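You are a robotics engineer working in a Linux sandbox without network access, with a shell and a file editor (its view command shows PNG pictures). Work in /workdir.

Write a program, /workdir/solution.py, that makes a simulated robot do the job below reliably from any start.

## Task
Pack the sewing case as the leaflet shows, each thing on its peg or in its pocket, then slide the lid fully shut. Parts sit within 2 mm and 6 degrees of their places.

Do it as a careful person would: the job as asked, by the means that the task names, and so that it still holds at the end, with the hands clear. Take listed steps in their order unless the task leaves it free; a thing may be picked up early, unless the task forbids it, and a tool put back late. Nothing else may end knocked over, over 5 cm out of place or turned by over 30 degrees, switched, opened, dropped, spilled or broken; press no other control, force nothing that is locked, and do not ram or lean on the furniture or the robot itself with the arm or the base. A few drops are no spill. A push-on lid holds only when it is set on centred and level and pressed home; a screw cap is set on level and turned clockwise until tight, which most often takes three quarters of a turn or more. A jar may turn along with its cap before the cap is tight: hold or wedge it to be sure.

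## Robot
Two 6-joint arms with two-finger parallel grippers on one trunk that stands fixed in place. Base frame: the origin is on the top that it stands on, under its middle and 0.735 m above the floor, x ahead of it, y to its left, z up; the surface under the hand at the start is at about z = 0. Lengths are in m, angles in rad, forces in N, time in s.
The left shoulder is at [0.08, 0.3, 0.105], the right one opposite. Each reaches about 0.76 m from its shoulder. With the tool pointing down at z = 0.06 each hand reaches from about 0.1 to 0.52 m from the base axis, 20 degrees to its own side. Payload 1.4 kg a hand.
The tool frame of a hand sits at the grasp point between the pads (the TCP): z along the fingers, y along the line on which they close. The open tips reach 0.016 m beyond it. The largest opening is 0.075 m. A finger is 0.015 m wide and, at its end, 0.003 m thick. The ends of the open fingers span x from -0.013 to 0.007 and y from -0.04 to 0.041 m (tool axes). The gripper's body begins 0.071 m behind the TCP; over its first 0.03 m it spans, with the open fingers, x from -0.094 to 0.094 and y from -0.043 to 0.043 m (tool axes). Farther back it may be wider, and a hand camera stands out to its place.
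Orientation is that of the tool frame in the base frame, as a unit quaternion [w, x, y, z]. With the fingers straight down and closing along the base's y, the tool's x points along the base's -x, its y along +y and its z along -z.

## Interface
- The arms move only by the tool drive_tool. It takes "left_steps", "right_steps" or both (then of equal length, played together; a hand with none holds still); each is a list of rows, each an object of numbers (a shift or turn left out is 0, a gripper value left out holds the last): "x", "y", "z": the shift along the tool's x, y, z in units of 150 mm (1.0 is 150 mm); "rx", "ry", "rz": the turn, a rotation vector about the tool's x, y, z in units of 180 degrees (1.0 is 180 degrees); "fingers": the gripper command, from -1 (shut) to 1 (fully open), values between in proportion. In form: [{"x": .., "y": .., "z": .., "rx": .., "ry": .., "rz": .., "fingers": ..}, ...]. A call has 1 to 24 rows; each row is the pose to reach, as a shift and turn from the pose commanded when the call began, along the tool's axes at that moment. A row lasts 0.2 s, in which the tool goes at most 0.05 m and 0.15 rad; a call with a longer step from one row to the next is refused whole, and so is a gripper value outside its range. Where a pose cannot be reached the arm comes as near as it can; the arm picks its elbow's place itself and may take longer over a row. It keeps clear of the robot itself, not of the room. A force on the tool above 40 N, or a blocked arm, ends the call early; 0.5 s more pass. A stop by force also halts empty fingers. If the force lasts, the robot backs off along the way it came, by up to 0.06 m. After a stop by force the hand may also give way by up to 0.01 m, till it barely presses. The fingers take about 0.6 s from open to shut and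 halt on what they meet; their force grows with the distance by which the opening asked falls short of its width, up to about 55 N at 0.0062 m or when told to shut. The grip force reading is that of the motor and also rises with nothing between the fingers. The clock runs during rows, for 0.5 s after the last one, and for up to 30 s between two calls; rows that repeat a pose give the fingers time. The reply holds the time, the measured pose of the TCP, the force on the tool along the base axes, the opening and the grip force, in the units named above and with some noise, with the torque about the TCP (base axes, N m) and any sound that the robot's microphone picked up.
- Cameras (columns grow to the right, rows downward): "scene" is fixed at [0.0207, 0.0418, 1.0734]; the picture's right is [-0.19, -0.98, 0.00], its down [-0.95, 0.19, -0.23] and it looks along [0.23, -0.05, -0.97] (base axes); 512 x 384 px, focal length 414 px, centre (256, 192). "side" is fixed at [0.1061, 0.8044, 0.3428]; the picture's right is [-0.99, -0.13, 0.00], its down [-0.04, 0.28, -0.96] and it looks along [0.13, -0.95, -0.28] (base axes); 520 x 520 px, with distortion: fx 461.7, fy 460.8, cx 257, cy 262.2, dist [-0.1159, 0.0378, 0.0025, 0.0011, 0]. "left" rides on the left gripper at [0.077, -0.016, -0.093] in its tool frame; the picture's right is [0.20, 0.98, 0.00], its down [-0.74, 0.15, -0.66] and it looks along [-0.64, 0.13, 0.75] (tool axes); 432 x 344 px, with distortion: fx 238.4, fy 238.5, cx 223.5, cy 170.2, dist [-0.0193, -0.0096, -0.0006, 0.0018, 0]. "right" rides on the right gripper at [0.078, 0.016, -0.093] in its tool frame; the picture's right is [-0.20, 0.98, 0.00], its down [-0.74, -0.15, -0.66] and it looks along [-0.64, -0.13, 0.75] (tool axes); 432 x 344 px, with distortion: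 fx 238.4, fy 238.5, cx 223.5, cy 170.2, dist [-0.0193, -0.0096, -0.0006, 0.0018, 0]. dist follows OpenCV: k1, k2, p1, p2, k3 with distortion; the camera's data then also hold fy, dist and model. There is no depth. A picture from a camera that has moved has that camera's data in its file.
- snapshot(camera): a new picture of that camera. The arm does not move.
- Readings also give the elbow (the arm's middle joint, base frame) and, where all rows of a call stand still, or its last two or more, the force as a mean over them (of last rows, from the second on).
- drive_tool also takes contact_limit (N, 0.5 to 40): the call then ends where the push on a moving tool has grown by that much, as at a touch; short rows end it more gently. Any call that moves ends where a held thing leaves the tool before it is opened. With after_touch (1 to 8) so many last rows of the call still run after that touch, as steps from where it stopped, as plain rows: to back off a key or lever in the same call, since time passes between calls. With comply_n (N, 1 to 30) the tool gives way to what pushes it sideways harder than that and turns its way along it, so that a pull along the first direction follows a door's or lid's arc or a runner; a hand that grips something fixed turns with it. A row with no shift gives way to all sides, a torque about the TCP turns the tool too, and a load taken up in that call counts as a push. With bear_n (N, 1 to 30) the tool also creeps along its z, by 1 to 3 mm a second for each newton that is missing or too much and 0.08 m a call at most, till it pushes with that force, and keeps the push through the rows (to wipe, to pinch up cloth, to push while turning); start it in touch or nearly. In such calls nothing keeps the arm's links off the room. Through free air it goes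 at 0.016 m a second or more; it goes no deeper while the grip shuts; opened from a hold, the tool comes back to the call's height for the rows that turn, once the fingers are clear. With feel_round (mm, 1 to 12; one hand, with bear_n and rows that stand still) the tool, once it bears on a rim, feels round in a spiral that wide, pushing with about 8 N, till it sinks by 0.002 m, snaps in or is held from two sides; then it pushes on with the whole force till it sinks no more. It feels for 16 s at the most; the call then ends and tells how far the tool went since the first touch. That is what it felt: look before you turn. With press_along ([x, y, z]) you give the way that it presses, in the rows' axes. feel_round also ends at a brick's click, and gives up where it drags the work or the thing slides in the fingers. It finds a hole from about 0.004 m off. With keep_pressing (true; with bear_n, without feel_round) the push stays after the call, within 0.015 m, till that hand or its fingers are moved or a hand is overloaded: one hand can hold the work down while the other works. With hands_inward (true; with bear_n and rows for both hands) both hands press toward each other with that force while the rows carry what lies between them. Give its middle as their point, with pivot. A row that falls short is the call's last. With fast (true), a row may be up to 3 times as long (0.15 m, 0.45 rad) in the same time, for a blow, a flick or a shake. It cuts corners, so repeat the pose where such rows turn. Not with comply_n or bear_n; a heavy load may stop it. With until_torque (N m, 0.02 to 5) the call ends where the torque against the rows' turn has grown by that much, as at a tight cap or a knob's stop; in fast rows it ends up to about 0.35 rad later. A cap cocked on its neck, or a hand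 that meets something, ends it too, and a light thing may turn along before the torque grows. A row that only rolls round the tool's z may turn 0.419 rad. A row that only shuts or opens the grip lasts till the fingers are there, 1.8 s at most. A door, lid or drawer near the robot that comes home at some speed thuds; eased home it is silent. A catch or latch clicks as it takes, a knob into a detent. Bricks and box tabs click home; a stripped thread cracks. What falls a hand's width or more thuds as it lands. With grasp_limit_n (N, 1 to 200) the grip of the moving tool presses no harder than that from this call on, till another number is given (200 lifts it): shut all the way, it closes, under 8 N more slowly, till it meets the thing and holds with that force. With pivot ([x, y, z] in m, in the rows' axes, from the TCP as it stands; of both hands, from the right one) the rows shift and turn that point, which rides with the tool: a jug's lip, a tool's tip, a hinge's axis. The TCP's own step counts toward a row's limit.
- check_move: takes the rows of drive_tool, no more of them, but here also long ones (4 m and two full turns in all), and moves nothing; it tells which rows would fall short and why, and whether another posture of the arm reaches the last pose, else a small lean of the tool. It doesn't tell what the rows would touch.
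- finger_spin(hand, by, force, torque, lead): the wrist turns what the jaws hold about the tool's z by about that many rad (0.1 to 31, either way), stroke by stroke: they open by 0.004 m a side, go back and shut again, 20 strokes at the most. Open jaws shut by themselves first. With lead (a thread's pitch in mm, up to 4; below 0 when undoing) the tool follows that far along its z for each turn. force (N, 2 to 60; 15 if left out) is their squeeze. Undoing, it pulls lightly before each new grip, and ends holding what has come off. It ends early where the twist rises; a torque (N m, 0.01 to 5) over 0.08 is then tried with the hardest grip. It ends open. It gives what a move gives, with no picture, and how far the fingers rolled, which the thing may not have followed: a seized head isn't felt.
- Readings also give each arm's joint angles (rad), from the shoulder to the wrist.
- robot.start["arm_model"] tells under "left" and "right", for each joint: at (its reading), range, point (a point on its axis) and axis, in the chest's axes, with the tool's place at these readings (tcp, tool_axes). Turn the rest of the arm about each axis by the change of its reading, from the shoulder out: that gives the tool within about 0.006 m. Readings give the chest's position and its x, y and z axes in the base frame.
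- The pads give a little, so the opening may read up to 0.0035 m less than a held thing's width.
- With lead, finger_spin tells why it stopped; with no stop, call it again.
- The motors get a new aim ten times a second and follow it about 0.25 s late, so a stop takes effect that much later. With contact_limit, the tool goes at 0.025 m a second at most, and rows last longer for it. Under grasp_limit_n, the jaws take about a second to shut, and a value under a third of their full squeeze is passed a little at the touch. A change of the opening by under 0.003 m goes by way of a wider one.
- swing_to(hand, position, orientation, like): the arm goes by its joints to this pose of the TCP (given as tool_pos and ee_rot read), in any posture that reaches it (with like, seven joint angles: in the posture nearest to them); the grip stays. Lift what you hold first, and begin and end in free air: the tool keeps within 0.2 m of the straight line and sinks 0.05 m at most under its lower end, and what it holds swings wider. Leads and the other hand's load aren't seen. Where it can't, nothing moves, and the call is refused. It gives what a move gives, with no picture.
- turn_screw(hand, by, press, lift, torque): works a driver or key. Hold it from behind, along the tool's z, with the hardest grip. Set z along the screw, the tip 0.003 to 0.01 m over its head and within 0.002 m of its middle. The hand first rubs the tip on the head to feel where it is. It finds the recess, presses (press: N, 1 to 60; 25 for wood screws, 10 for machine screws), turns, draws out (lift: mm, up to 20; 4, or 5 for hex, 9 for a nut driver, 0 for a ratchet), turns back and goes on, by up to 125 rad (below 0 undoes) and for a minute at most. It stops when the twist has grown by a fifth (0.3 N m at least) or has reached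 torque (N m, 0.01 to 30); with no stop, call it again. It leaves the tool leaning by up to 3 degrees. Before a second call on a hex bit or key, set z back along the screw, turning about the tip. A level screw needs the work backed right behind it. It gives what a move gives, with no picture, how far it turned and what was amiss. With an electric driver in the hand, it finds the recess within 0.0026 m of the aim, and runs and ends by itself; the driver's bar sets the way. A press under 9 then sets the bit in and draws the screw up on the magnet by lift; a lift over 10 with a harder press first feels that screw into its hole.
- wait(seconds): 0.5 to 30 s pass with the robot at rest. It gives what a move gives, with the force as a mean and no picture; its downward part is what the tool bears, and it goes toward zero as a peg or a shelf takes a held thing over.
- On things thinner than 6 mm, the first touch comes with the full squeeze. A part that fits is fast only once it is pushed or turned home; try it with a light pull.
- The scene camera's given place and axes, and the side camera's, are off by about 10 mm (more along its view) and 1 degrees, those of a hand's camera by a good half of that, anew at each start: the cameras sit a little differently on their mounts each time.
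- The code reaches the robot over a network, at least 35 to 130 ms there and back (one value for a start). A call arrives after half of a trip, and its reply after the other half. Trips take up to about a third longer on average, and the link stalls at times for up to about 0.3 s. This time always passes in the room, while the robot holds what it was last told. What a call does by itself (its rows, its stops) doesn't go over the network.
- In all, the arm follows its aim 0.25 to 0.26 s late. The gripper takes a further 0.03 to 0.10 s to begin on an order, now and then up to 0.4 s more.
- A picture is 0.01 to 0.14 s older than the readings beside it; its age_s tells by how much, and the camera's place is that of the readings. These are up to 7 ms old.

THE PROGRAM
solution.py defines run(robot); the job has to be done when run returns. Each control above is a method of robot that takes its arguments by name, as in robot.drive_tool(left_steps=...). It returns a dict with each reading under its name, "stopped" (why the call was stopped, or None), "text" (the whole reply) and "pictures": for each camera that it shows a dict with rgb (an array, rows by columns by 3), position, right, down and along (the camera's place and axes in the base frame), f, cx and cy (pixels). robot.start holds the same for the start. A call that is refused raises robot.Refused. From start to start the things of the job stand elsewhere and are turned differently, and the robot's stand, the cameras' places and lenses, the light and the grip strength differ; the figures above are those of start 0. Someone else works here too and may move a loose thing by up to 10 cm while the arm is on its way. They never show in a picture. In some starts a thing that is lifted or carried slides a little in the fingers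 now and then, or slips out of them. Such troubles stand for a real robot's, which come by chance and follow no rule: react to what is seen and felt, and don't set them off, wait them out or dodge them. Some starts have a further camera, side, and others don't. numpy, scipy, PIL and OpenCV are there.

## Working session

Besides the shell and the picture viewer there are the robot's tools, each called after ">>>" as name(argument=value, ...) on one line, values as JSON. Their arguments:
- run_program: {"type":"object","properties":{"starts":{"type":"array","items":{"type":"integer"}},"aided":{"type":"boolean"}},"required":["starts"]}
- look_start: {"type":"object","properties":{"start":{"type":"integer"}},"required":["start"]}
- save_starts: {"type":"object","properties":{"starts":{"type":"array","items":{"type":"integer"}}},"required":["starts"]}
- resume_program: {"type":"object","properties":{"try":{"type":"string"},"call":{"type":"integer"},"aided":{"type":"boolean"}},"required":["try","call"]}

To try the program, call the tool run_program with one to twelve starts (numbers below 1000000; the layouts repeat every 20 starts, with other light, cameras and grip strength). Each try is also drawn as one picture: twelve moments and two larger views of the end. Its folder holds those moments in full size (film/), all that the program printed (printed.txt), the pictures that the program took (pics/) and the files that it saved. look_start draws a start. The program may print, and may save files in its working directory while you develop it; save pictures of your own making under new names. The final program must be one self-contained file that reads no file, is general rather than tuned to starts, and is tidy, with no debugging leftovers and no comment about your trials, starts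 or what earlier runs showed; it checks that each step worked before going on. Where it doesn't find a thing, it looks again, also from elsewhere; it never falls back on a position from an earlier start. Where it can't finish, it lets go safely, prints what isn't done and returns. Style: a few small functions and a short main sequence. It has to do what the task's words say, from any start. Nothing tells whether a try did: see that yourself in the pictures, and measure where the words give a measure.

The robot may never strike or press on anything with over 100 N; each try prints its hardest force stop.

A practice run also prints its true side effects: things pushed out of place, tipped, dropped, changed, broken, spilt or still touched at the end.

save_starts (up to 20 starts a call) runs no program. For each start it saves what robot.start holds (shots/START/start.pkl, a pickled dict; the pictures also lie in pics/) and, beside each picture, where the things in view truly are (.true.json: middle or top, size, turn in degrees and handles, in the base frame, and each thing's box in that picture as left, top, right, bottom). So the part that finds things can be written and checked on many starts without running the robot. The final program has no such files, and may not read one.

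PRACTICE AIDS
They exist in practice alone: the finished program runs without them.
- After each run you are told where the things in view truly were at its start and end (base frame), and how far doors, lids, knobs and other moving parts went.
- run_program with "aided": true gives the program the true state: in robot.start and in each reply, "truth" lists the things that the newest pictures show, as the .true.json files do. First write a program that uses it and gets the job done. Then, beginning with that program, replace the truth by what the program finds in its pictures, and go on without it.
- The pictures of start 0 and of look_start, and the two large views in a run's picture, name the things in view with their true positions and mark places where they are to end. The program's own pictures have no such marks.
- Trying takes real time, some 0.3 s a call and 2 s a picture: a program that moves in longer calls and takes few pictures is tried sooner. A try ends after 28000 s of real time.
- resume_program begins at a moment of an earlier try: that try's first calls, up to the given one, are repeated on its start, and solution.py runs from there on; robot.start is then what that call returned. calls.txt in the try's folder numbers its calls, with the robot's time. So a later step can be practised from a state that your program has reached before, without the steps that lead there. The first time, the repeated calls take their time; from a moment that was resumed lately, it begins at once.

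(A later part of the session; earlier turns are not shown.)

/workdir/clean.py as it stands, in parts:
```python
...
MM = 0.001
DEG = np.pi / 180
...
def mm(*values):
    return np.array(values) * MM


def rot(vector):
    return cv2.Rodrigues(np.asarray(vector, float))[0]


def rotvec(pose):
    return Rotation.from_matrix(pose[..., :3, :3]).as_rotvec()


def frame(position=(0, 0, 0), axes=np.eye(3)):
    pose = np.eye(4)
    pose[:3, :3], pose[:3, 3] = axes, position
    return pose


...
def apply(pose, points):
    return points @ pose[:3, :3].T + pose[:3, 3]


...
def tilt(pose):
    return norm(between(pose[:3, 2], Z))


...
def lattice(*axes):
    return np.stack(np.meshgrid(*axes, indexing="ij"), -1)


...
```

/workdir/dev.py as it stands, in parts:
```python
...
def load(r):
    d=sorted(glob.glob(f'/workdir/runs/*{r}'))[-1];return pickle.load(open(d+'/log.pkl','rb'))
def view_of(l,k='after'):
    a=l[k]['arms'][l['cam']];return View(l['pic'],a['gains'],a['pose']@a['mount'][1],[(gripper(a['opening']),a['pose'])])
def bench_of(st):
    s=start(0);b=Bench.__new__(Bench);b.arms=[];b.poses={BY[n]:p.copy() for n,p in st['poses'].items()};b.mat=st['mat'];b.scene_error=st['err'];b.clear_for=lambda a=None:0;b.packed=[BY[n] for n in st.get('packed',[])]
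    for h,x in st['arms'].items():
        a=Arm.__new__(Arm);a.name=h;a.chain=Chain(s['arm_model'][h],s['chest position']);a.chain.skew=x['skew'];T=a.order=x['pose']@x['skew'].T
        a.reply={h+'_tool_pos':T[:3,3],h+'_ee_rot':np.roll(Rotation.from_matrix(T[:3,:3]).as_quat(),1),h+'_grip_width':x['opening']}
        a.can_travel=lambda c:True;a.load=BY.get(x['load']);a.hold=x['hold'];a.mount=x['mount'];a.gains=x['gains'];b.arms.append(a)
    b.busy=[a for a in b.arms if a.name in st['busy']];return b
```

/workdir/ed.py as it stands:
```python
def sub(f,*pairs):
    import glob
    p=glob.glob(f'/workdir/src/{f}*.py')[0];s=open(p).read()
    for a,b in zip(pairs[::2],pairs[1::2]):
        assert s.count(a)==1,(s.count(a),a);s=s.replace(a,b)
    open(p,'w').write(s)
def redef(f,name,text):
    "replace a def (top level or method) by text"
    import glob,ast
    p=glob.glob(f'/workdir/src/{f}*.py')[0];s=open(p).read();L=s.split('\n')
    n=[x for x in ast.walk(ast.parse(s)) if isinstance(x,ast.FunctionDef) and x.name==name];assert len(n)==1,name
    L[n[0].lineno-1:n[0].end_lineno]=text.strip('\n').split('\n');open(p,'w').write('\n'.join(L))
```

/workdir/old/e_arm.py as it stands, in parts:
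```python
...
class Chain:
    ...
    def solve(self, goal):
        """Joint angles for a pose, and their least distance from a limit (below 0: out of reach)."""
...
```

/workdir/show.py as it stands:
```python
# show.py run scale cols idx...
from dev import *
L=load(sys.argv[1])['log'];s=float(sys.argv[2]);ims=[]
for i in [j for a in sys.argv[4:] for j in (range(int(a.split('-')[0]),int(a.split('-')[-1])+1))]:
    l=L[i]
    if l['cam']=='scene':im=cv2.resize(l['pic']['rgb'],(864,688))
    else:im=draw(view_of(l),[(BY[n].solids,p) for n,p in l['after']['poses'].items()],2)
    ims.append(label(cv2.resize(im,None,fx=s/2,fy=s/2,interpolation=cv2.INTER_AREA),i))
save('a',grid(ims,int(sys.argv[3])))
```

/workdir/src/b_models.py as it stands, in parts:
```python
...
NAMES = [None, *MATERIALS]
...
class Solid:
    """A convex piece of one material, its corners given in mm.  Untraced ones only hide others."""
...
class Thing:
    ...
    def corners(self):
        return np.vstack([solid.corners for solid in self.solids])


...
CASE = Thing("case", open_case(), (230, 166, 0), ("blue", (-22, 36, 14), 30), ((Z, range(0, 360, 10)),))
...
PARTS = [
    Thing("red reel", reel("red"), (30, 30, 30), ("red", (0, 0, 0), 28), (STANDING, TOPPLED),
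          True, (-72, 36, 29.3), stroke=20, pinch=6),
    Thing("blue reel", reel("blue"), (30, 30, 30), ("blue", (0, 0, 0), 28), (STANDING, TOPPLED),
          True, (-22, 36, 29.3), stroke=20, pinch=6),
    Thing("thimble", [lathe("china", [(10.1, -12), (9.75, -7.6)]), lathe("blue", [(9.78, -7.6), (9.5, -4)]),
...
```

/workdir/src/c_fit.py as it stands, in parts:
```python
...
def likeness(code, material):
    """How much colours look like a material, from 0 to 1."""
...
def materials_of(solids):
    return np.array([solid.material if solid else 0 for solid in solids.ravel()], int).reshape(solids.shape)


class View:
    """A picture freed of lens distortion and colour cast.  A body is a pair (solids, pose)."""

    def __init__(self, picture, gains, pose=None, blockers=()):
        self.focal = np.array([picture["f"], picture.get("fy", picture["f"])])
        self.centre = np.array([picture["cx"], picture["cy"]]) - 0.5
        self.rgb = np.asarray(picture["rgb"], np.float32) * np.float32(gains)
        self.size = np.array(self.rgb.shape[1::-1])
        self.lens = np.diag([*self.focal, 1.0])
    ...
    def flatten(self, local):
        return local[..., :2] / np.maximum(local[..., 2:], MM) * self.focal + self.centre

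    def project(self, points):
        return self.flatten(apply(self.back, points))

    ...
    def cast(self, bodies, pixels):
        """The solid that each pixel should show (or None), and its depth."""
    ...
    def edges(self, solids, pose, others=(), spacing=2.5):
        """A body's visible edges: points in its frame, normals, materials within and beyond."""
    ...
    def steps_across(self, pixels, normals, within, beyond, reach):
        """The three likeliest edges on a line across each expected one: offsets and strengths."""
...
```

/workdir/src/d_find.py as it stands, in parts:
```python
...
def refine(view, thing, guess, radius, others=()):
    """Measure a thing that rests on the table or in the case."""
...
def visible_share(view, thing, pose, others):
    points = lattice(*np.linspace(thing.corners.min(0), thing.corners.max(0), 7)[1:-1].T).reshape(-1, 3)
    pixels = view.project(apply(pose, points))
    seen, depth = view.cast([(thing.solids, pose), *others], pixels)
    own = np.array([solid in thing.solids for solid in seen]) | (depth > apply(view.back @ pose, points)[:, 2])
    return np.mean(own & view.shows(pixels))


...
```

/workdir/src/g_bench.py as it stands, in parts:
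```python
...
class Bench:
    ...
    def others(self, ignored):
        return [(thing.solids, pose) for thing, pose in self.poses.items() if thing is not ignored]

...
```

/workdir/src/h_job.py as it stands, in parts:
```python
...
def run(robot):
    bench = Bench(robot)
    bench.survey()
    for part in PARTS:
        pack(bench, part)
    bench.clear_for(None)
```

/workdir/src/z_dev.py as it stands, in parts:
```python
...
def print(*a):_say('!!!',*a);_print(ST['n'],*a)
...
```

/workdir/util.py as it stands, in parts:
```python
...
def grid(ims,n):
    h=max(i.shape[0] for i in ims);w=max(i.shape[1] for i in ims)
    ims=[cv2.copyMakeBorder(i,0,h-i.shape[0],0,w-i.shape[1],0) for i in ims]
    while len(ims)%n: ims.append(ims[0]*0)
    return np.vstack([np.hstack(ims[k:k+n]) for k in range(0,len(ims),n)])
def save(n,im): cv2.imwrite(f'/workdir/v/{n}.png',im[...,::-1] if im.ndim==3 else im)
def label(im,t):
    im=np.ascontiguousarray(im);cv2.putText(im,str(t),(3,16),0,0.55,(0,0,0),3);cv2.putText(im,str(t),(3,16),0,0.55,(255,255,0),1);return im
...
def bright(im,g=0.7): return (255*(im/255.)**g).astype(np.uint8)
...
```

View /workdir/v/a.png

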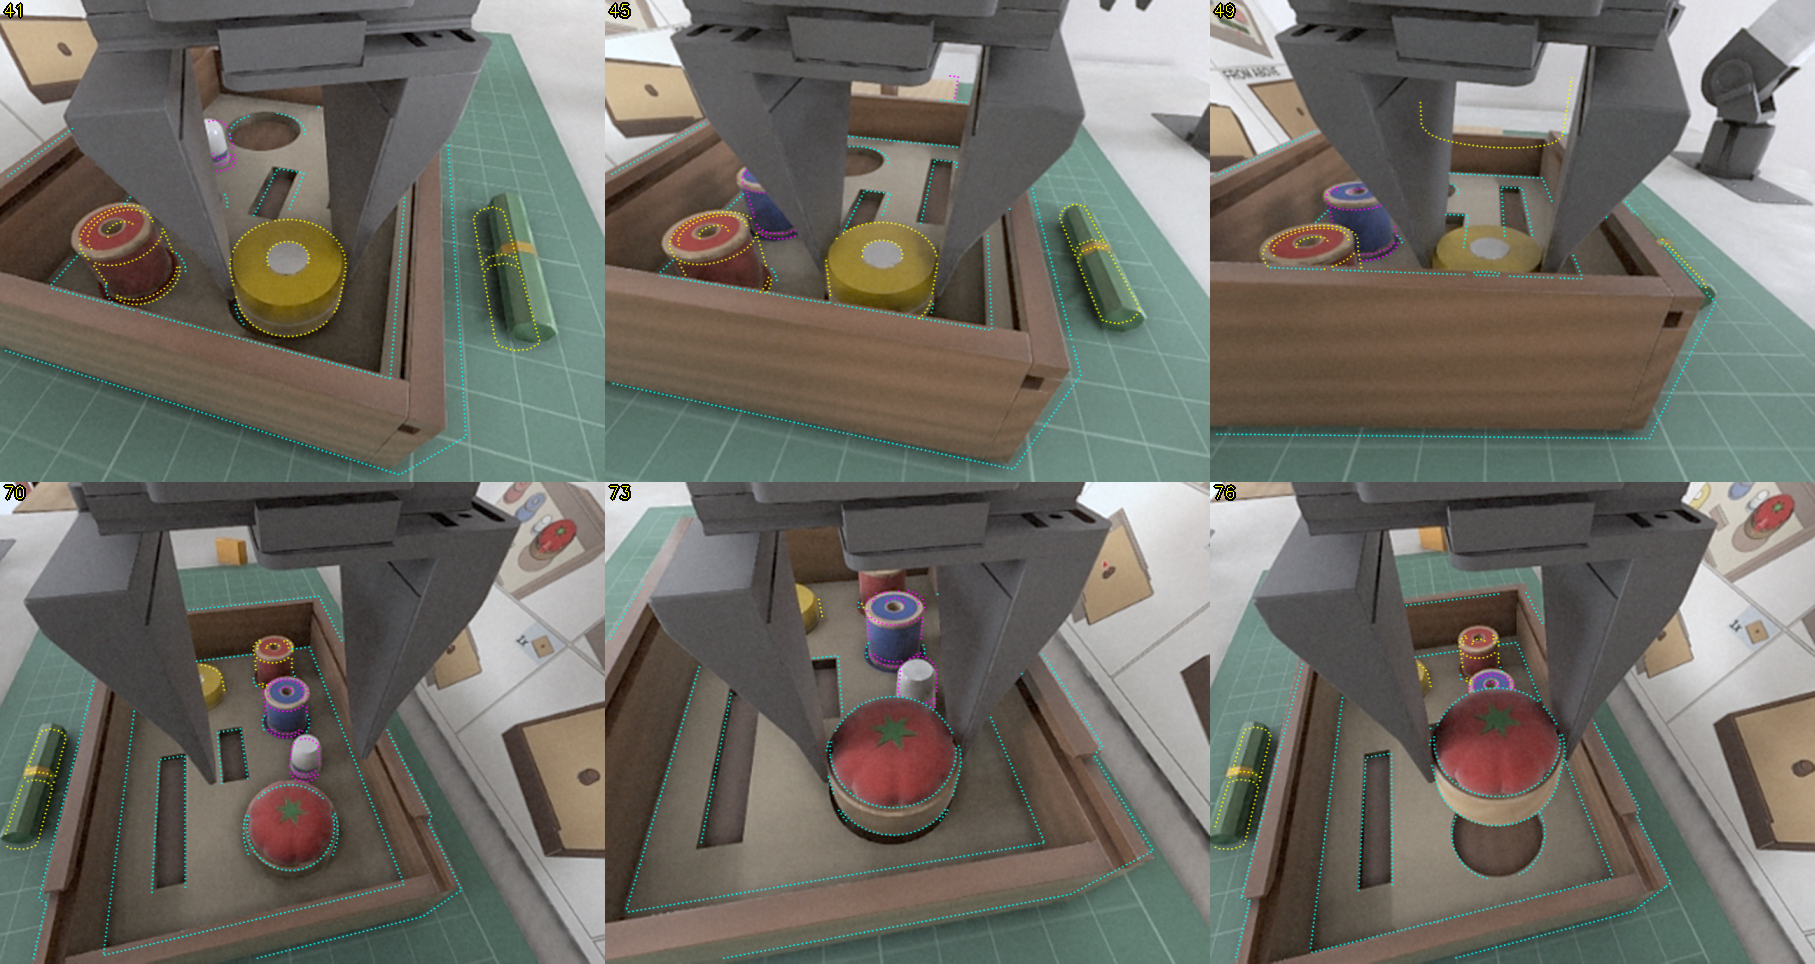

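```bash
cd /workdir && cat > t.py <<'E'
from dev import *
def detail(v,th,pose,others):
    pts,nr,wi,be=v.edges(th.solids,pose,others);px=v.project(apply(pose,pts));o,s=v.steps_across(px,nr,wi,be,3)
    w=(s/(1+(o/.9)**2)**2).max(1);out=''
    for a,b in sorted(set(zip(wi,be))):
        m=(wi==a)&(be==b)
        if m.sum()>8:out+=' %s/%s:%d:%.2f'%(NAMES[a],NAMES[b],m.sum(),w[m].mean())
    P=lattice(np.arange(3,430,5.),np.arange(3,340,5.)).reshape(-1,2);seen,_=v.cast([(th.solids,pose),*others],P)
    own=np.array([x in th.solids for x in seen]);lab=materials_of(seen)*own;out+='\n     '
    for m in set(lab)-{0}:
        q=P[lab==m].astype(int);c=v.code[q[:,1],q[:,0]];out+=' %s:%d:%.2f%s'%(NAMES[m],len(q),likeness(c,m).mean(),np.round(np.median(c,0),2))
    return out
for run,idx in(('012_start2',[1,25,30,41,45,70,73,76]),('012_start0',[1,2,25,26,27,46,53,54,55,74])):
  L=load(run)['log']
  for i in idx:
    l=L[i];v=view_of(l,'before');b=bench_of(l['after']);g=l['before']['poses']['case']
    if i<3:v=view_of(l);g=l['after']['poses']['case']
    s,p=refine(v,CASE,g,.015,b.others(CASE));print(run[-1],i,l['cam'],l['why'][-1],'%.2f'%s,(p[:3,3]*1000).round(1),'t%.1f'%(tilt(p)/DEG),detail(v,CASE,p,b.others(CASE)))
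E
OMP_NUM_THREADS=1 python3 t.py; head -60 runs/012_start0/trace.txt; OMP_NUM_THREADS=1 python3 show.py 012_start0 1.0 4 1 2 25 26 27 46 53 54
```

```text
2 1 left look_at 0.59 [385.9 -75.4   4.2] t0.0  blue/felt:19:0.62 red/felt:20:0.60 pine/blue:11:0.51 pine/red:13:0.41 pine/felt:27:0.16 felt/walnut:83:0.63 walnut/None:218:0.43 walnut/felt:92:0.47 hollow/felt:130:0.52
      blue:17:0.74[ 4.08 -0.15  0.47] red:26:0.75[ 3.69  0.87 -0.12] pine:13:0.81[ 4.35  0.16 -0.21] felt:396:0.91[ 4.45  0.08 -0.14] walnut:582:0.65[ 4.14  0.26 -0.24] hollow:149:0.82[ 3.79  0.19 -0.16]
2 25 left watch_load 0.61 [381.9 -74.3   5.9] t1.5  blue/felt:15:0.63 red/felt:31:0.69 pine/blue:11:0.52 pine/red:22:0.47 felt/walnut:121:0.34 walnut/None:204:0.51 walnut/red:18:0.62 walnut/felt:33:0.37 walnut/hollow:15:0.25 hollow/felt:149:0.56
      blue:25:0.80[ 4.22 -0.18  0.5 ] red:46:0.81[ 3.78  0.95 -0.12] pine:16:0.56[ 4.14  0.18 -0.23] felt:595:0.93[ 4.62  0.08 -0.14] walnut:870:0.68[ 4.17  0.25 -0.22] hollow:214:0.83[ 3.93  0.2  -0.15]
2 30 right watch_load 0.58 [383.6 -83.1   8.4] t1.0  blue/felt:19:0.48 red/felt:16:0.27 pine/felt:33:0.11 felt/walnut:157:0.50 walnut/None:158:0.63 hollow/felt:164:0.41
      blue:47:0.67[ 3.65 -0.19  0.56] red:15:0.51[ 3.11  0.93 -0.19] pine:24:0.95[ 4.31  0.19 -0.24] felt:1450:0.87[ 4.4   0.1  -0.15] walnut:1000:0.75[ 3.56  0.33 -0.28] hollow:360:0.78[ 3.7   0.24 -0.15]
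2 41 right watch_load 0.39 [382.5 -82.    7.1] t3.5  felt/walnut:68:0.07 walnut/None:239:0.28 walnut/felt:90:0.30 hollow/felt:46:0.51
      hollow:92:0.77[ 3.85  0.21 -0.19] felt:445:0.60[ 3.86  0.11 -0.17] walnut:1205:0.52[ 4.24  0.24 -0.21] red:5:0.62[ 3.    0.79 -0.08]
2 45 left watch_load 0.42 [384.9 -74.5   4.7] t1.9  felt/walnut:71:0.03 walnut/None:292:0.39 walnut/felt:38:0.30 hollow/felt:65:0.05
      blue:6:0.33[3.6  0.06 0.14] red:2:0.11[ 3.91  0.18 -0.1 ] felt:251:0.70[ 4.2   0.08 -0.13] walnut:1618:0.65[ 4.22  0.27 -0.27] hollow:74:0.75[ 3.97  0.18 -0.14]
2 70 right pack 0.38 [388.8 -71.5   2.3] t3.4  felt/walnut:147:0.16 walnut/None:265:0.47 walnut/felt:76:0.02 hollow/felt:109:0.02
      hollow:98:0.63[ 3.83  0.15 -0.11] felt:630:0.75[ 4.07  0.11 -0.16] blue:1:0.13[2.79 0.09 0.18] walnut:823:0.64[ 3.81  0.25 -0.2 ]
2 73 right watch_load 0.45 [384.3 -81.5   8.5] t2.8  felt/walnut:119:0.37 walnut/None:206:0.19 walnut/felt:123:0.40 hollow/felt:92:0.43
      blue:7:0.44[3.9  0.02 0.18] red:1:0.48[ 3.84  0.5  -0.16] pine:2:0.38[ 4.43  0.07 -0.02] felt:985:0.86[ 4.3   0.09 -0.15] walnut:1250:0.56[ 4.18  0.23 -0.19] hollow:164:0.76[ 3.9   0.16 -0.09]
2 76 right watch_load 0.32 [385.4 -79.1   5.2] t9.4  felt/walnut:141:0.10 walnut/None:244:0.18 walnut/felt:86:0.34 hollow/felt:129:0.04
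      felt:658:0.85[ 4.3   0.1  -0.15] walnut:791:0.64[ 3.93  0.25 -0.2 ] hollow:174:0.76[ 3.92  0.21 -0.15]
0 1 left look_at 0.62 [384.4 -33.3   8. ] t0.0  blue/felt:22:0.67 red/felt:27:0.61 pine/blue:13:0.47 pine/red:15:0.46 pine/felt:25:0.19 felt/walnut:107:0.65 walnut/None:219:0.46 walnut/felt:79:0.61 hollow/felt:150:0.48
      blue:23:0.77[ 4.13 -0.21  0.51] red:36:0.70[ 3.4   0.97 -0.15] pine:15:0.81[ 4.49  0.17 -0.21] felt:595:0.89[ 4.65  0.08 -0.15] walnut:541:0.72[ 4.12  0.31 -0.25] hollow:178:0.81[ 3.79  0.28 -0.24]
0 2 right look_at 0.54 [392.6 -46.8   0.9] t0.0  blue/felt:15:0.48 red/felt:14:0.53 pine/felt:29:0.18 felt/walnut:115:0.44 walnut/None:259:0.42 walnut/felt:68:0.54 walnut/hollow:12:0.05 hollow/felt:72:0.26
      blue:11:0.78[ 4.23 -0.11  0.4 ] red:10:0.70[ 3.79  0.65 -0.09] pine:11:0.75[ 4.38  0.19 -0.23] felt:316:0.89[ 4.7   0.06 -0.12] walnut:822:0.57[ 4.01  0.27 -0.29] hollow:79:0.67[ 3.84  0.21 -0.2 ]
0 25 right watch_load 0.46 [381.1 -50.1  19.4] t8.8  felt/walnut:98:0.31 walnut/None:212:0.67 walnut/felt:189:0.23 hollow/felt:75:0.03
      hollow:101:0.39[ 4.29  0.17 -0.34] felt:387:0.55[ 3.89  0.12 -0.21] walnut:353:0.72[ 4.21  0.28 -0.21] red:4:0.10[ 3.04  0.57 -0.31]
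0 26 right watch_load 0.41 [385.7 -42.2  14.6] t5.8  red/felt:15:0.06 felt/walnut:99:0.06 walnut/None:252:0.50 walnut/felt:99:0.23 hollow/felt:67:0.32
      red:30:0.34[ 3.13  0.65 -0.2 ] pine:3:0.08[ 4.2  -0.01  0.04] felt:639:0.47[ 3.74  0.12 -0.21] walnut:926:0.60[ 4.37  0.28 -0.2 ] hollow:96:0.52[ 3.25  0.29 -0.32]
0 27 right look_at 0.32 [385.8 -38.1   3.1] t2.7  felt/walnut:45:0.33 walnut/None:224:0.21 walnut/felt:102:0.01 hollow/felt:97:0.31
      blue:4:0.14[ 4.    0.05 -0.01] red:1:0.06[ 4.04  0.11 -0.16] pine:1:0.01[ 3.89 -0.04  0.23] felt:267:0.90[ 4.66  0.06 -0.12] walnut:613:0.38[ 3.9   0.19 -0.25] hollow:131:0.39[ 4.17  0.11 -0.05]
0 46 left watch_load 0.42 [385.5 -39.9   9.5] t0.3  red/felt:13:0.01 felt/walnut:78:0.07 walnut/None:227:0.64 walnut/felt:102:0.02 hollow/felt:50:0.18
      blue:2:0.04[ 4.09  0.08 -0.16] red:6:0.28[ 3.53  0.24 -0.14] felt:602:0.61[ 3.99  0.1  -0.18] walnut:1254:0.55[ 4.29  0.3  -0.23] hollow:82:0.61[ 4.03  0.15 -0.2 ]
0 53 right watch_load 0.52 [385.6 -37.1   7.9] t4.3  felt/walnut:104:0.38 walnut/None:203:0.53 walnut/felt:35:0.40 hollow/felt:179:0.43
      hollow:285:0.54[ 4.05  0.14 -0.13] felt:668:0.92[ 4.72  0.06 -0.12] walnut:735:0.55[ 4.08  0.25 -0.21] red:1:0.41[ 4.13  0.33 -0.08]
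0 54 right watch_load 0.36 [387.1 -36.6   7.5] t4.8  felt/walnut:103:0.24 walnut/None:243:0.21 walnut/felt:66:0.44 walnut/hollow:24:0.08 hollow/felt:88:0.27
      felt:442:0.76[ 4.89  0.05 -0.1 ] walnut:1751:0.50[ 3.79  0.25 -0.29] hollow:115:0.76[ 4.1   0.29 -0.24]
0 55 right look_at 0.46 [391.4 -46.6   2.7] t0.5  pine/felt:9:0.01 felt/walnut:79:0.42 walnut/None:286:0.42 walnut/felt:64:0.47 hollow/felt:60:0.31
      blue:9:0.38[3.71 0.05 0.1 ] red:6:0.40[ 3.35  0.47 -0.2 ] pine:3:0.11[ 4.64 -0.    0.04] felt:273:0.88[ 4.64  0.06 -0.12] walnut:787:0.54[ 4.02  0.27 -0.28] hollow:70:0.64[ 3.82  0.23 -0.21]
0 74 right watch_load 0.37 [388.1 -38.9  10.8] t5.2  felt/walnut:103:0.41 walnut/None:233:0.13 walnut/felt:86:0.37 walnut/hollow:22:0.26 hollow/felt:76:0.17
      blue:1:0.19[3.85 0.09 0.09] pine:2:0.60[ 4.06  0.15 -0.07] felt:455:0.80[ 4.78  0.05 -0.11] walnut:1770:0.47[ 3.83  0.23 -0.27] hollow:144:0.65[ 4.06  0.28 -0.25]
  5 pic 0 scene
  8 pic 1 left
  8   spot case True 0.62 [386.2 -35.    9.1] h-89 t0.9
  8 skew left [0.2 0.9 0.6] mount 0.57 [384.4 -33.3   8. ] h-90 t0.0
 12 pic 2 right
 12   spot case True 0.54 [381.8 -49.7  -6. ] h-87 t4.2
 12 skew right [ 0.4 -4.2  2.5] mount 0.59 [392.6 -46.8   0.9] h-90 t0.0
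 12 locate lid
 15 pic 3 right
 15   spot lid True 0.84 [ 325.2 -393.1   17.8] h90 t1.5
 15 locate tape
 18 pic 4 right
 18   spot tape True 0.58 [ 173.9 -321.4   12.5] h-1 t5.9
 18   spot thimble False 0.45 -
 18 locate blue reel
 21 pic 5 right
 21   spot thimble False 0.53 -
 21   spot blue reel True 0.51 [ 501.4 -180.4   16.3] h4 t1.2
 21 locate needle case
 24 pic 6 right
 24   spot needle case True 0.48 [257.3 -35.5  14.8] h91 t3.5
 24   spot pincushion True 0.46 [190.4 161.4  22. ] h-3 t8.6
 24   spot red reel False 0.31 -
 24 locate red reel
 27 pic 7 right
 27   spot thimble True 0.46 [428.5 161.7  14.7] h121 t78.7
 27   spot red reel False 0.38 -
 31 pic 8 left
 31   spot wax True 0.84 [391.6 307.5   9.9] h127 t54.8
 31   spot red reel True 0.55 [380.4 231.6  19.1] h3 t3.1
 31 scene error [  0.9 -25.2   0. ] mat [ 198. -426.  524.  278.]
 31 ===== red reel cpu 24
 32  grip left [378.9 231.6  33.9] h-180 t10.0
 34 pic 9 left
 34   track wax True 0.83 [391.2 308.6   9.5] h130 t52.1
 34   spot red reel True 0.64 [380.1 232.1  19.9] h-1 t1.2
 35  grip left [378.5 232.1  34.8] h180 t10.0
 39    settle 2 [ 0.2 -1.  -0.2]
 40  took red reel w 29.2 [ 0.3  0.  15.3] axis [-9.7  0.3]
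 42 pic 10 left
 42   held 0.60 [ 0.3  0.2 13.8] axis [-10.2  -0.5]
 42   track case True 0.66 [384.8 -32.7   7.8] h-90 t0.6
 54    settle 10 [-0.4 -0.5 -2.1]
 55 pic 11 left
 55   held 0.57 [ 0.2  0.2 13.7] axis [-10.2  -0.5]
 55   track case True 0.55 [384.9 -33.3   8. ] h-90 t0.7
 65    settle 10 [ 0.1 -0.  -1.9]
 66     at [ 0.4  1.1 -0.9] F [1.9, -2.8, 1.0]
 67     at [-0.4  0.2 -1.3] F [3.4, -2.4, 6.9]
 67  work_in True
 72 pic 12 left
 72   track case True 0.58 [385.5 -32.2   7.5] h-90 t0.8
 72   seated red reel True 0.54 [ 0.2 -0.  -1.1] h0 t1.7
 72 ===== blue reel cpu 27
 74  grip right [ 498.5 -179.6   30.8] h165 t20.0
 76 pic 13 right
 76   track case False 0.81 [385.5 -32.2   7.5] h-90 t0.8
 76   spot blue reel True 0.59 [ 502.3 -181.5   16.7] h4 t2.0
 77  grip right [ 499.3 -180.7   31.2] h165 t20.0
 81    settle 1 [-0.2  0.2 -0.3]
```

View /workdir/v/a.png

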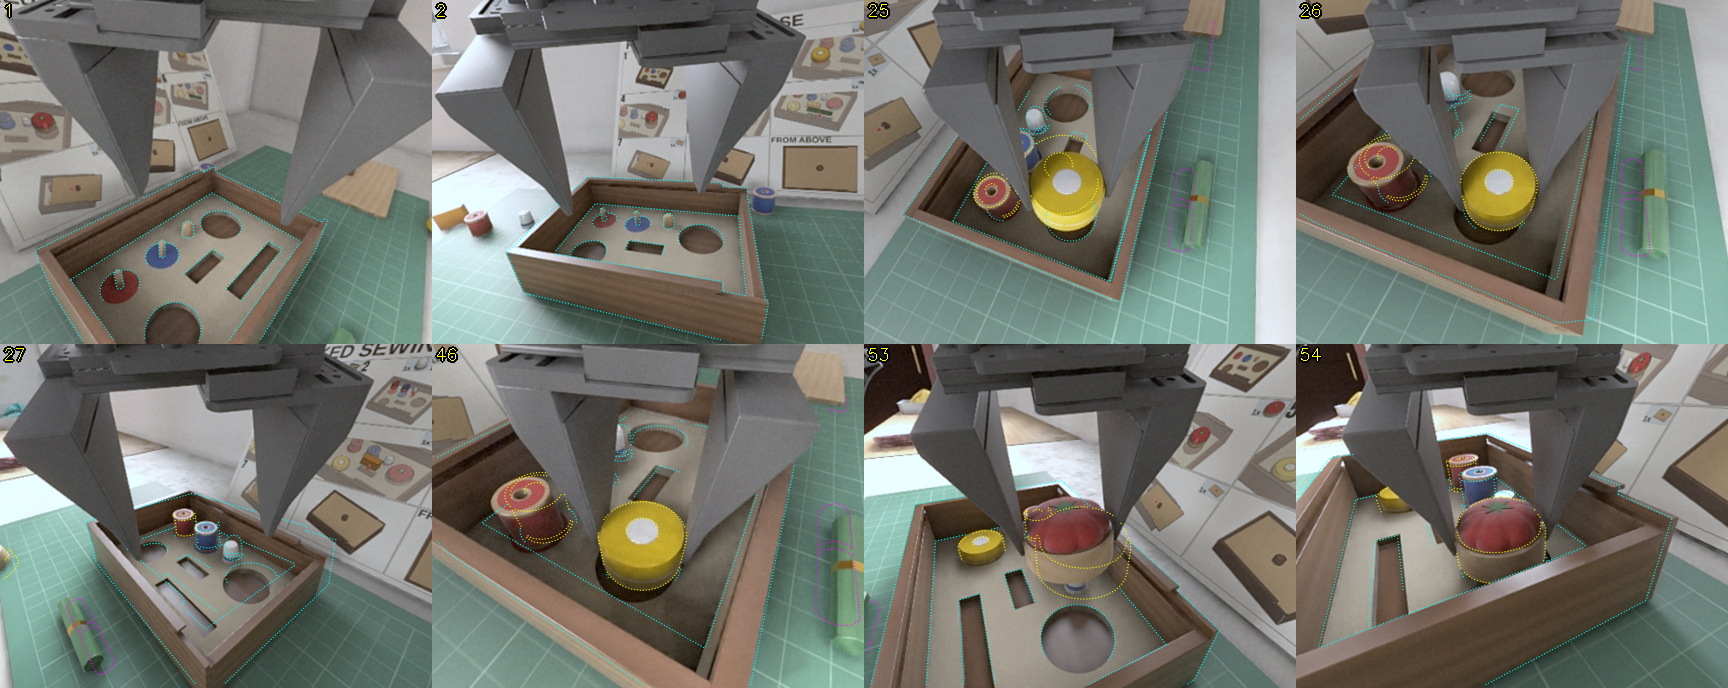

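```bash
cd /workdir && cp -r src old/src_v1 && python3 - <<'E'
from ed import *
redef('c_','fit','''
    def fit(self, solids, guess, slack, others=(), axes=np.eye(3), reaches=(14, 8, 5, 3)):
        """Draw a body onto the picture's edges; returns a score and the pose.

        The slack tells how far off the guess may be, in mm along and degrees about the axes."""
        pose, score = guess, 0.0
        spring = np.kron(np.eye(2), axes.T) / (np.repeat([MM, DEG], 3) * slack)[:, None]
        for reach in reaches:
            points, normals, within, beyond = self.edges(solids, pose, others)
            if len(points) < 12:
                return 0.0, guess
            local = apply(self.back @ pose, points)
            pull = normals * self.focal / local[:, 2:]
            pull = np.c_[pull, -(pull * local[:, :2]).sum(1) / local[:, 2]] @ self.back[:3, :3]
            slopes = np.c_[pull, np.cross(points @ pose[:3, :3].T, pull)] @ inv(spring)
            drift = spring @ np.r_[pose[:3, 3] - guess[:3, 3], rotvec(pose @ inv(guess))]
            score, step = consensus(slopes, drift, reach,
                                    *self.steps_across(self.flatten(local), normals, within, beyond, reach))
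            step = inv(spring) @ step
            pose = frame(pose[:3, 3] + step[:3], rot(step[3:]) @ pose[:3, :3])
        return score, pose
''')
sub('c_','''class View:''','''def consensus(slopes, drift, reach, offsets, strengths):
    """The change of pose, in units of its slack, that lays most model edges on edges of the picture."""
    steps = np.random.default_rng(0).normal(size=(1 + (reach > 5) * 4 * reach, 6))
    steps *= np.linspace(0, 1, len(steps))[:, None] * np.minimum(1, 0.6 * reach / (steps @ slopes.T).std(1))[:, None]
    slopes, offsets, strengths = np.float32(slopes), np.float32(offsets.T[:, None]), np.float32(strengths.T[:, None])
    squares = (slopes[:, :, None] * slopes[:, None]).reshape(-1, 36)
    for tolerance in np.float32(np.geomspace(min(reach / 3, 5), max(0.9, reach / 10), 7)):
        misses = offsets - np.float32(steps) @ slopes.T
        votes = strengths / (1 + (misses / tolerance) ** 2) ** 2
        votes *= votes == votes.max(0)
        merit = votes.sum((0, 2)) - ((drift + steps) ** 2).sum(1)
        stiffness = (votes.sum(0) @ squares).reshape(-1, 6, 6) + np.eye(6)
        steps += np.linalg.solve(stiffness, ((votes * misses).sum(0) @ slopes - drift - steps)[..., None])[..., 0]
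    return votes[:, merit.argmax()].sum(0).mean(), steps[merit.argmax()]


class View:''')
E
cat > bm.py <<'E'
# case tracking benchmark
from dev import *
from multiprocessing import Pool
def items(runs):
    out=[]
    for run in runs:
        L=load(run)['log'];seen=[]
        for i,l in enumerate(L):
            if l['cam']=='scene' or 'case' not in l['after']['poses']:continue
            a=l['after']['arms'][l['cam']];P=l['after']['poses'];C=P['case'];v=view_of(l)
            packed=[t for t in PARTS if t.name in P and t.name!=a['load'] and norm((inv(C)@P[t.name])[:3,3]-mm(*t.seat))<.004]
            if visible_share(v,CASE,C,[])<.25:continue
            key=(l['cam'],a['load'],len(packed))
            if any(k==key and norm(p[:3,3]-a['pose'][:3,3])<.015 and norm(p-a['pose'])<.15 for k,p in seen):continue
            seen.append((key,a['pose']))
            out.append(dict(id='%s:%d'%(run,i),l=l,case=C,packed=[t.name for t in packed],held=a['load'] and (a['load'],a['pose']@a['hold'])))
    return out
def setup(it):
    return view_of(it['l']),[BY[n] for n in it['packed']],[(BY[it['held'][0]].solids,it['held'][1])] if it['held'] else []
def furnished(packed):
    import dataclasses
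    return dataclasses.replace(CASE,solids=CASE.solids+[Solid(NAMES[s.material],s.corners/MM+t.seat) for t in packed for s in t.solids])
def perturb(T,r,a=7,b=2.2):return frame(T[:3,3]+r.normal(size=3)*[a,a,a*.6]*MM,rot(r.normal(size=3)*b*DEG)@T[:3,:3])
def dev(A,B):return norm(apply(A,CASE.corners[-24:])-apply(B,CASE.corners[-24:]),axis=1).mean()/MM
E
cat > t.py <<'E'
from bm import *
I=items(['012_start0','012_start2']);print(len(I))
def job(it):
    v,pk,oth=setup(it);th=furnished(pk);r=np.random.default_rng(1);res=[];t0=time.time()
    for k in range(6):
        g=perturb(it['case'],r) if k else it['case']
        res.append(v.fit(th.solids,g,(10,10,6,4,4,4),oth,reaches=(26,16,8,5,3)))
    s,p=max(res,key=first)
    print(it['id'],it['l']['cam'],it['held'] and it['held'][0],'%.2f'%s,'t%.1f'%(tilt(p)/DEG),' '.join('%.2f/%.0f'%(a,dev(b,p)) for a,b in res),'%.2fs'%((time.time()-t0)/6),flush=True)
    return p
with Pool(2) as p:R=p.map(job,I,1)
for it,p in zip(I,R):it['ref']=p
pickle.dump(I,open('bm.pkl','wb'))
E
OMP_NUM_THREADS=1 python3 t.py
```

```text
92
012_start0:1 left None 0.52 t0.0 0.52/0 0.52/0 0.52/0 0.52/0 0.52/0 0.52/0 0.22s
012_start0:2 right None 0.40 t0.0 0.40/0 0.40/0 0.40/0 0.40/0 0.40/0 0.40/0 0.23s
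012_start0:6 right None 0.40 t1.7 0.40/0 0.40/0 0.40/0 0.40/0 0.40/0 0.40/0 0.21s
012_start0:10 left red reel 0.56 t0.6 0.56/0 0.56/0 0.56/0 0.56/0 0.56/0 0.56/0 0.23s
012_start0:11 left red reel 0.43 t0.7 0.43/0 0.43/0 0.43/0 0.43/0 0.43/0 0.43/0 0.24s
012_start0:12 left None 0.47 t0.8 0.47/0 0.47/0 0.47/0 0.47/0 0.47/0 0.47/0 0.30s
012_start0:14 right blue reel 0.42 t4.5 0.41/0 0.41/0 0.41/0 0.42/0 0.41/0 0.41/0 0.21s
012_start0:15 right blue reel 0.33 t4.6 0.33/0 0.33/0 0.33/0 0.33/0 0.33/0 0.22/6 0.24s
012_start0:17 right None 0.34 t4.6 0.34/0 0.34/0 0.34/0 0.34/0 0.34/0 0.34/0 0.25s
012_start0:19 left None 0.41 t0.4 0.41/0 0.40/0 0.40/0 0.41/0 0.41/0 0.26/18 0.15s
012_start0:20 left thimble 0.54 t0.4 0.54/0 0.54/0 0.54/0 0.54/0 0.54/0 0.32/17 0.23s
012_start0:21 left thimble 0.57 t0.4 0.57/0 0.57/0 0.57/0 0.57/0 0.57/0 0.25/18 0.24s
012_start0:23 left None 0.57 t0.3 0.57/0 0.57/0 0.57/0 0.57/0 0.57/0 0.27/14 0.25s
012_start0:22 left thimble 0.46 t0.4 0.46/0 0.46/0 0.46/0 0.46/0 0.46/0 0.17/17 0.30s
012_start0:25 right tape 0.34 t5.6 0.33/0 0.34/0 0.34/0 0.34/0 0.33/0 0.30/9 0.31s
012_start0:26 right tape 0.32 t5.7 0.28/6 0.32/0 0.28/6 0.28/6 0.28/6 0.13/19 0.34s
012_start0:27 right None 0.23 t3.3 0.23/0 0.23/0 0.23/0 0.23/0 0.23/0 0.23/0 0.25s
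012_start0:29 right None 0.35 t1.0 0.35/0 0.35/0 0.35/0 0.35/0 0.35/0 0.35/0 0.26s
012_start0:30 right None 0.26 t1.3 0.26/0 0.21/5 0.26/0 0.26/0 0.26/0 0.26/0 0.25s
012_start0:31 right None 0.36 t1.4 0.36/0 0.36/0 0.36/0 0.36/0 0.36/0 0.36/0 0.24s
012_start0:35 left None 0.34 t0.9 0.34/0 0.33/0 0.33/0 0.34/0 0.33/0 0.16/27 0.16s
012_start0:38 right None 0.33 t0.4 0.33/0 0.33/0 0.33/0 0.33/0 0.33/0 0.33/0 0.29s
012_start0:39 right None 0.37 t1.0 0.37/0 0.37/0 0.37/0 0.37/0 0.37/0 0.37/0 0.20s
012_start0:40 right None 0.32 t1.6 0.32/5 0.32/0 0.32/0 0.32/5 0.31/5 0.32/5 0.25s
012_start0:41 right None 0.21 t2.0 0.21/0 0.21/0 0.21/0 0.21/0 0.21/0 0.21/0 0.23s
012_start0:43 left None 0.55 t0.2 0.55/0 0.55/0 0.55/0 0.55/0 0.55/0 0.55/0 0.18s
012_start0:45 left tape 0.41 t0.4 0.41/0 0.41/0 0.41/0 0.41/0 0.41/0 0.29/9 0.33s
012_start0:46 left tape 0.29 t0.4 0.26/8 0.29/0 0.29/0 0.26/8 0.26/8 0.12/23 0.35s
012_start0:47 left None 0.40 t0.3 0.40/0 0.40/0 0.40/0 0.40/0 0.40/0 0.40/0 0.29s
012_start0:48 left None 0.45 t1.1 0.44/0 0.44/0 0.45/0 0.44/0 0.44/0 0.44/0 0.15s
012_start0:49 left tape 0.43 t0.7 0.43/0 0.43/0 0.43/0 0.43/0 0.43/0 0.20/15 0.30s
012_start0:50 left tape 0.37 t0.5 0.37/0 0.37/0 0.37/0 0.37/0 0.37/0 0.17/16 0.31s
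012_start0:51 left None 0.46 t0.8 0.45/0 0.45/0 0.45/0 0.45/0 0.45/0 0.46/0 0.34s
012_start0:53 right pincushion 0.42 t4.4 0.42/0 0.42/0 0.42/0 0.42/0 0.42/0 0.42/0 0.29s
012_start0:54 right pincushion 0.25 t4.4 0.25/0 0.25/0 0.25/0 0.25/0 0.25/0 0.11/22 0.27s
012_start0:55 right None 0.36 t0.6 0.36/0 0.35/0 0.36/0 0.36/0 0.35/0 0.36/0 0.27s
012_start0:63 left None 0.41 t0.4 0.40/0 0.40/0 0.40/0 0.41/0 0.40/0 0.41/0 0.18s
012_start0:58 right None 0.30 t1.1 0.30/0 0.30/0 0.30/0 0.30/0 0.30/0 0.30/0 0.26s
012_start0:65 right None 0.34 t1.0 0.34/0 0.34/0 0.33/0 0.33/0 0.33/0 0.33/0 0.16s
012_start0:66 right None 0.32 t0.5 0.32/0 0.32/0 0.32/0 0.32/0 0.32/0 0.32/0 0.30s
012_start0:67 right None 0.37 t1.2 0.37/0 0.37/0 0.37/0 0.37/0 0.37/0 0.37/0 0.22s
012_start0:69 right None 0.19 t1.9 0.19/0 0.19/0 0.19/0 0.19/0 0.19/0 0.19/0 0.22s
012_start0:68 right None 0.32 t2.5 0.32/0 0.32/0 0.32/0 0.32/0 0.32/0 0.32/0 0.26s
012_start0:71 left None 0.53 t0.3 0.53/0 0.53/0 0.53/0 0.53/0 0.53/0 0.53/0 0.20s
012_start0:73 right pincushion 0.49 t4.9 0.49/0 0.49/0 0.49/0 0.49/0 0.49/0 0.49/0 0.30s
012_start0:74 right pincushion 0.24 t5.2 0.23/0 0.13/7 0.24/0 0.23/0 0.24/0 0.12/10 0.30s
012_start0:138 right None 0.25 t1.6 0.25/0 0.17/20 0.25/0 0.25/0 0.25/0 0.25/0 0.27s
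012_start0:158 right None 0.28 t1.1 0.28/0 0.28/0 0.28/0 0.28/0 0.28/0 0.28/0 0.26s
012_start2:1 left None 0.48 t0.0 0.48/0 0.48/0 0.48/0 0.48/0 0.48/0 0.48/0 0.20s
012_start2:4 right None 0.50 t1.3 0.50/0 0.50/0 0.50/0 0.50/0 0.50/0 0.50/0 0.15s
012_start2:2 right None 0.53 t0.0 0.53/0 0.53/0 0.53/0 0.53/0 0.53/0 0.53/0 0.23s
012_start2:8 left None 0.48 t1.3 0.48/0 0.48/0 0.48/0 0.48/0 0.48/0 0.48/0 0.19s
012_start2:13 left None 0.43 t0.5 0.43/0 0.43/0 0.43/0 0.43/0 0.43/0 0.43/0 0.09s
012_start2:9 left None 0.48 t0.4 0.48/0 0.48/0 0.48/0 0.48/0 0.48/0 0.48/0 0.25s
012_start2:14 left None 0.45 t1.0 0.45/0 0.44/0 0.45/0 0.45/0 0.45/0 0.45/0 0.09s
012_start2:15 left None 0.44 t1.4 0.44/0 0.43/0 0.43/0 0.44/0 0.43/0 0.44/0 0.10s
012_start2:17 left None 0.37 t0.3 0.37/0 0.37/0 0.36/0 0.37/0 0.37/0 0.36/0 0.14s
012_start2:16 left None 0.51 t2.9 0.51/0 0.51/0 0.51/0 0.51/0 0.51/0 0.51/0 0.20s
012_start2:18 left None 0.43 t0.6 0.43/0 0.43/0 0.43/0 0.43/0 0.43/0 0.43/0 0.17s
012_start2:19 right None 0.56 t2.2 0.56/0 0.56/0 0.56/0 0.56/0 0.56/0 0.56/0 0.17s
012_start2:20 right None 0.45 t0.4 0.45/0 0.45/0 0.44/0 0.45/0 0.45/0 0.45/0 0.13s
012_start2:21 right None 0.53 t0.6 0.53/0 0.53/0 0.53/0 0.53/0 0.53/0 0.53/0 0.16s
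012_start2:25 left red reel 0.49 t1.5 0.49/0 0.49/0 0.49/0 0.49/0 0.49/0 0.49/0 0.23s
012_start2:26 left red reel 0.36 t1.5 0.36/0 0.36/0 0.36/0 0.36/0 0.36/0 0.26/12 0.22s
012_start2:28 right None 0.46 t1.1 0.46/0 0.46/0 0.46/0 0.46/0 0.46/0 0.46/0 0.17s
012_start2:27 left None 0.43 t1.6 0.43/0 0.43/0 0.43/0 0.43/0 0.43/0 0.43/0 0.27s
012_start2:29 right blue reel 0.51 t1.0 0.51/0 0.51/0 0.51/0 0.51/0 0.51/0 0.20/18 0.23s
012_start2:30 right blue reel 0.47 t1.0 0.47/0 0.47/0 0.47/0 0.47/0 0.47/0 0.47/0 0.26s
012_start2:31 right None 0.50 t1.0 0.50/0 0.50/0 0.50/0 0.50/0 0.50/0 0.21/18 0.25s
012_start2:33 right thimble 0.39 t3.0 0.39/0 0.39/0 0.39/0 0.39/0 0.39/0 0.23/14 0.22s
012_start2:34 right thimble 0.32 t2.9 0.32/0 0.32/0 0.32/0 0.32/0 0.32/0 0.17/10 0.25s
012_start2:35 right None 0.34 t3.0 0.34/0 0.34/0 0.34/0 0.34/0 0.34/0 0.20/16 0.25s
012_start2:37 right None 0.48 t0.1 0.48/0 0.48/0 0.48/0 0.48/0 0.48/0 0.48/0 0.28s
012_start2:40 right tape 0.36 t3.6 0.35/0 0.35/0 0.36/0 0.35/0 0.35/0 0.21/13 0.31s
012_start2:43 left None 0.34 t0.7 0.34/0 0.34/0 0.34/0 0.34/0 0.34/0 0.34/0 0.15s
012_start2:41 right tape 0.29 t3.8 0.28/0 0.29/0 0.28/0 0.29/0 0.29/0 0.11/21 0.29s
012_start2:44 left tape 0.40 t1.4 0.40/0 0.40/0 0.40/0 0.40/0 0.40/0 0.40/0 0.27s
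012_start2:45 left tape 0.31 t1.0 0.31/0 0.31/0 0.31/0 0.31/0 0.31/0 0.16/21 0.27s
012_start2:47 left None 0.38 t0.5 0.38/0 0.38/0 0.38/0 0.38/0 0.38/0 0.38/0 0.14s
012_start2:46 left None 0.40 t0.2 0.40/0 0.40/0 0.40/0 0.40/0 0.40/0 0.40/0 0.26s
012_start2:48 left tape 0.41 t2.3 0.41/0 0.41/0 0.41/0 0.40/0 0.41/0 0.41/0 0.30s
012_start2:49 left tape 0.31 t1.6 0.31/0 0.31/0 0.31/0 0.31/0 0.31/0 0.23/23 0.30s
012_start2:66 left None 0.40 t2.2 0.40/0 0.40/0 0.40/0 0.40/0 0.40/0 0.40/0 0.31s
012_start2:68 right pincushion 0.40 t2.3 0.40/0 0.40/0 0.40/0 0.40/0 0.40/0 0.40/0 0.29s
012_start2:69 right pincushion 0.32 t2.5 0.31/0 0.24/10 0.31/0 0.31/0 0.32/0 0.04/26 0.29s
012_start2:70 right None 0.32 t2.4 0.32/0 0.32/0 0.32/0 0.32/0 0.32/0 0.08/17 0.32s
012_start2:74 right None 0.46 t0.3 0.46/0 0.46/0 0.46/0 0.46/0 0.46/0 0.46/0 0.27s
012_start2:86 right None 0.30 t2.3 0.30/0 0.30/0 0.30/0 0.30/0 0.30/0 0.28/1 0.30s
012_start2:87 right pincushion 0.33 t2.6 0.33/0 0.33/0 0.33/0 0.33/0 0.33/0 0.33/0 0.25s
012_start2:88 right pincushion 0.28 t2.6 0.28/0 0.28/0 0.28/0 0.28/0 0.28/0 0.15/12 0.26s
012_start2:91 right pincushion 0.38 t2.4 0.38/0 0.38/0 0.38/0 0.38/0 0.38/0 0.38/0 0.27s
012_start2:92 right pincushion 0.30 t2.2 0.30/0 0.30/0 0.30/0 0.30/0 0.30/0 0.12/17 0.29s
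```

```bash
cd /workdir && cat >> dev.py <<'E'
def support(v,solids,pose,others,s=2):
    pts,nr,wi,be=v.edges(solids,pose,others);px=v.project(apply(pose,pts));o,st=v.steps_across(px,nr,wi,be,3);w=(st/(1+(o/.9)**2)**2).max(1)
    im=bright(np.clip(cv2.resize(v.rgb,None,fx=s,fy=s,interpolation=cv2.INTER_CUBIC),0,255))
    for p,a,b in zip((px+.5)*s-.5,w,st.max(1)):cv2.circle(im,tuple(np.round(p*16).astype(int)),14,(0,255,0) if a>.25 else (0,80,255) if b>.25 else (255,0,0),-1,cv2.LINE_AA,4)
    return np.ascontiguousarray(im[::-1,::-1])
E
cat > t2.py <<'E'
from bm import *
I={it['id'][9:]:it for it in pickle.load(open('bm.pkl','rb'))};ims=[]
for k in sys.argv[1:]:
    it=I[k];v,pk,oth=setup(it);ims.append(label(support(v,furnished(pk).solids,it['ref'],oth),k))
save('a',grid(ims,2))
E
OMP_NUM_THREADS=1 python3 t2.py 0:54 0:27 0:26 2:88
```

```text
(no output)
```

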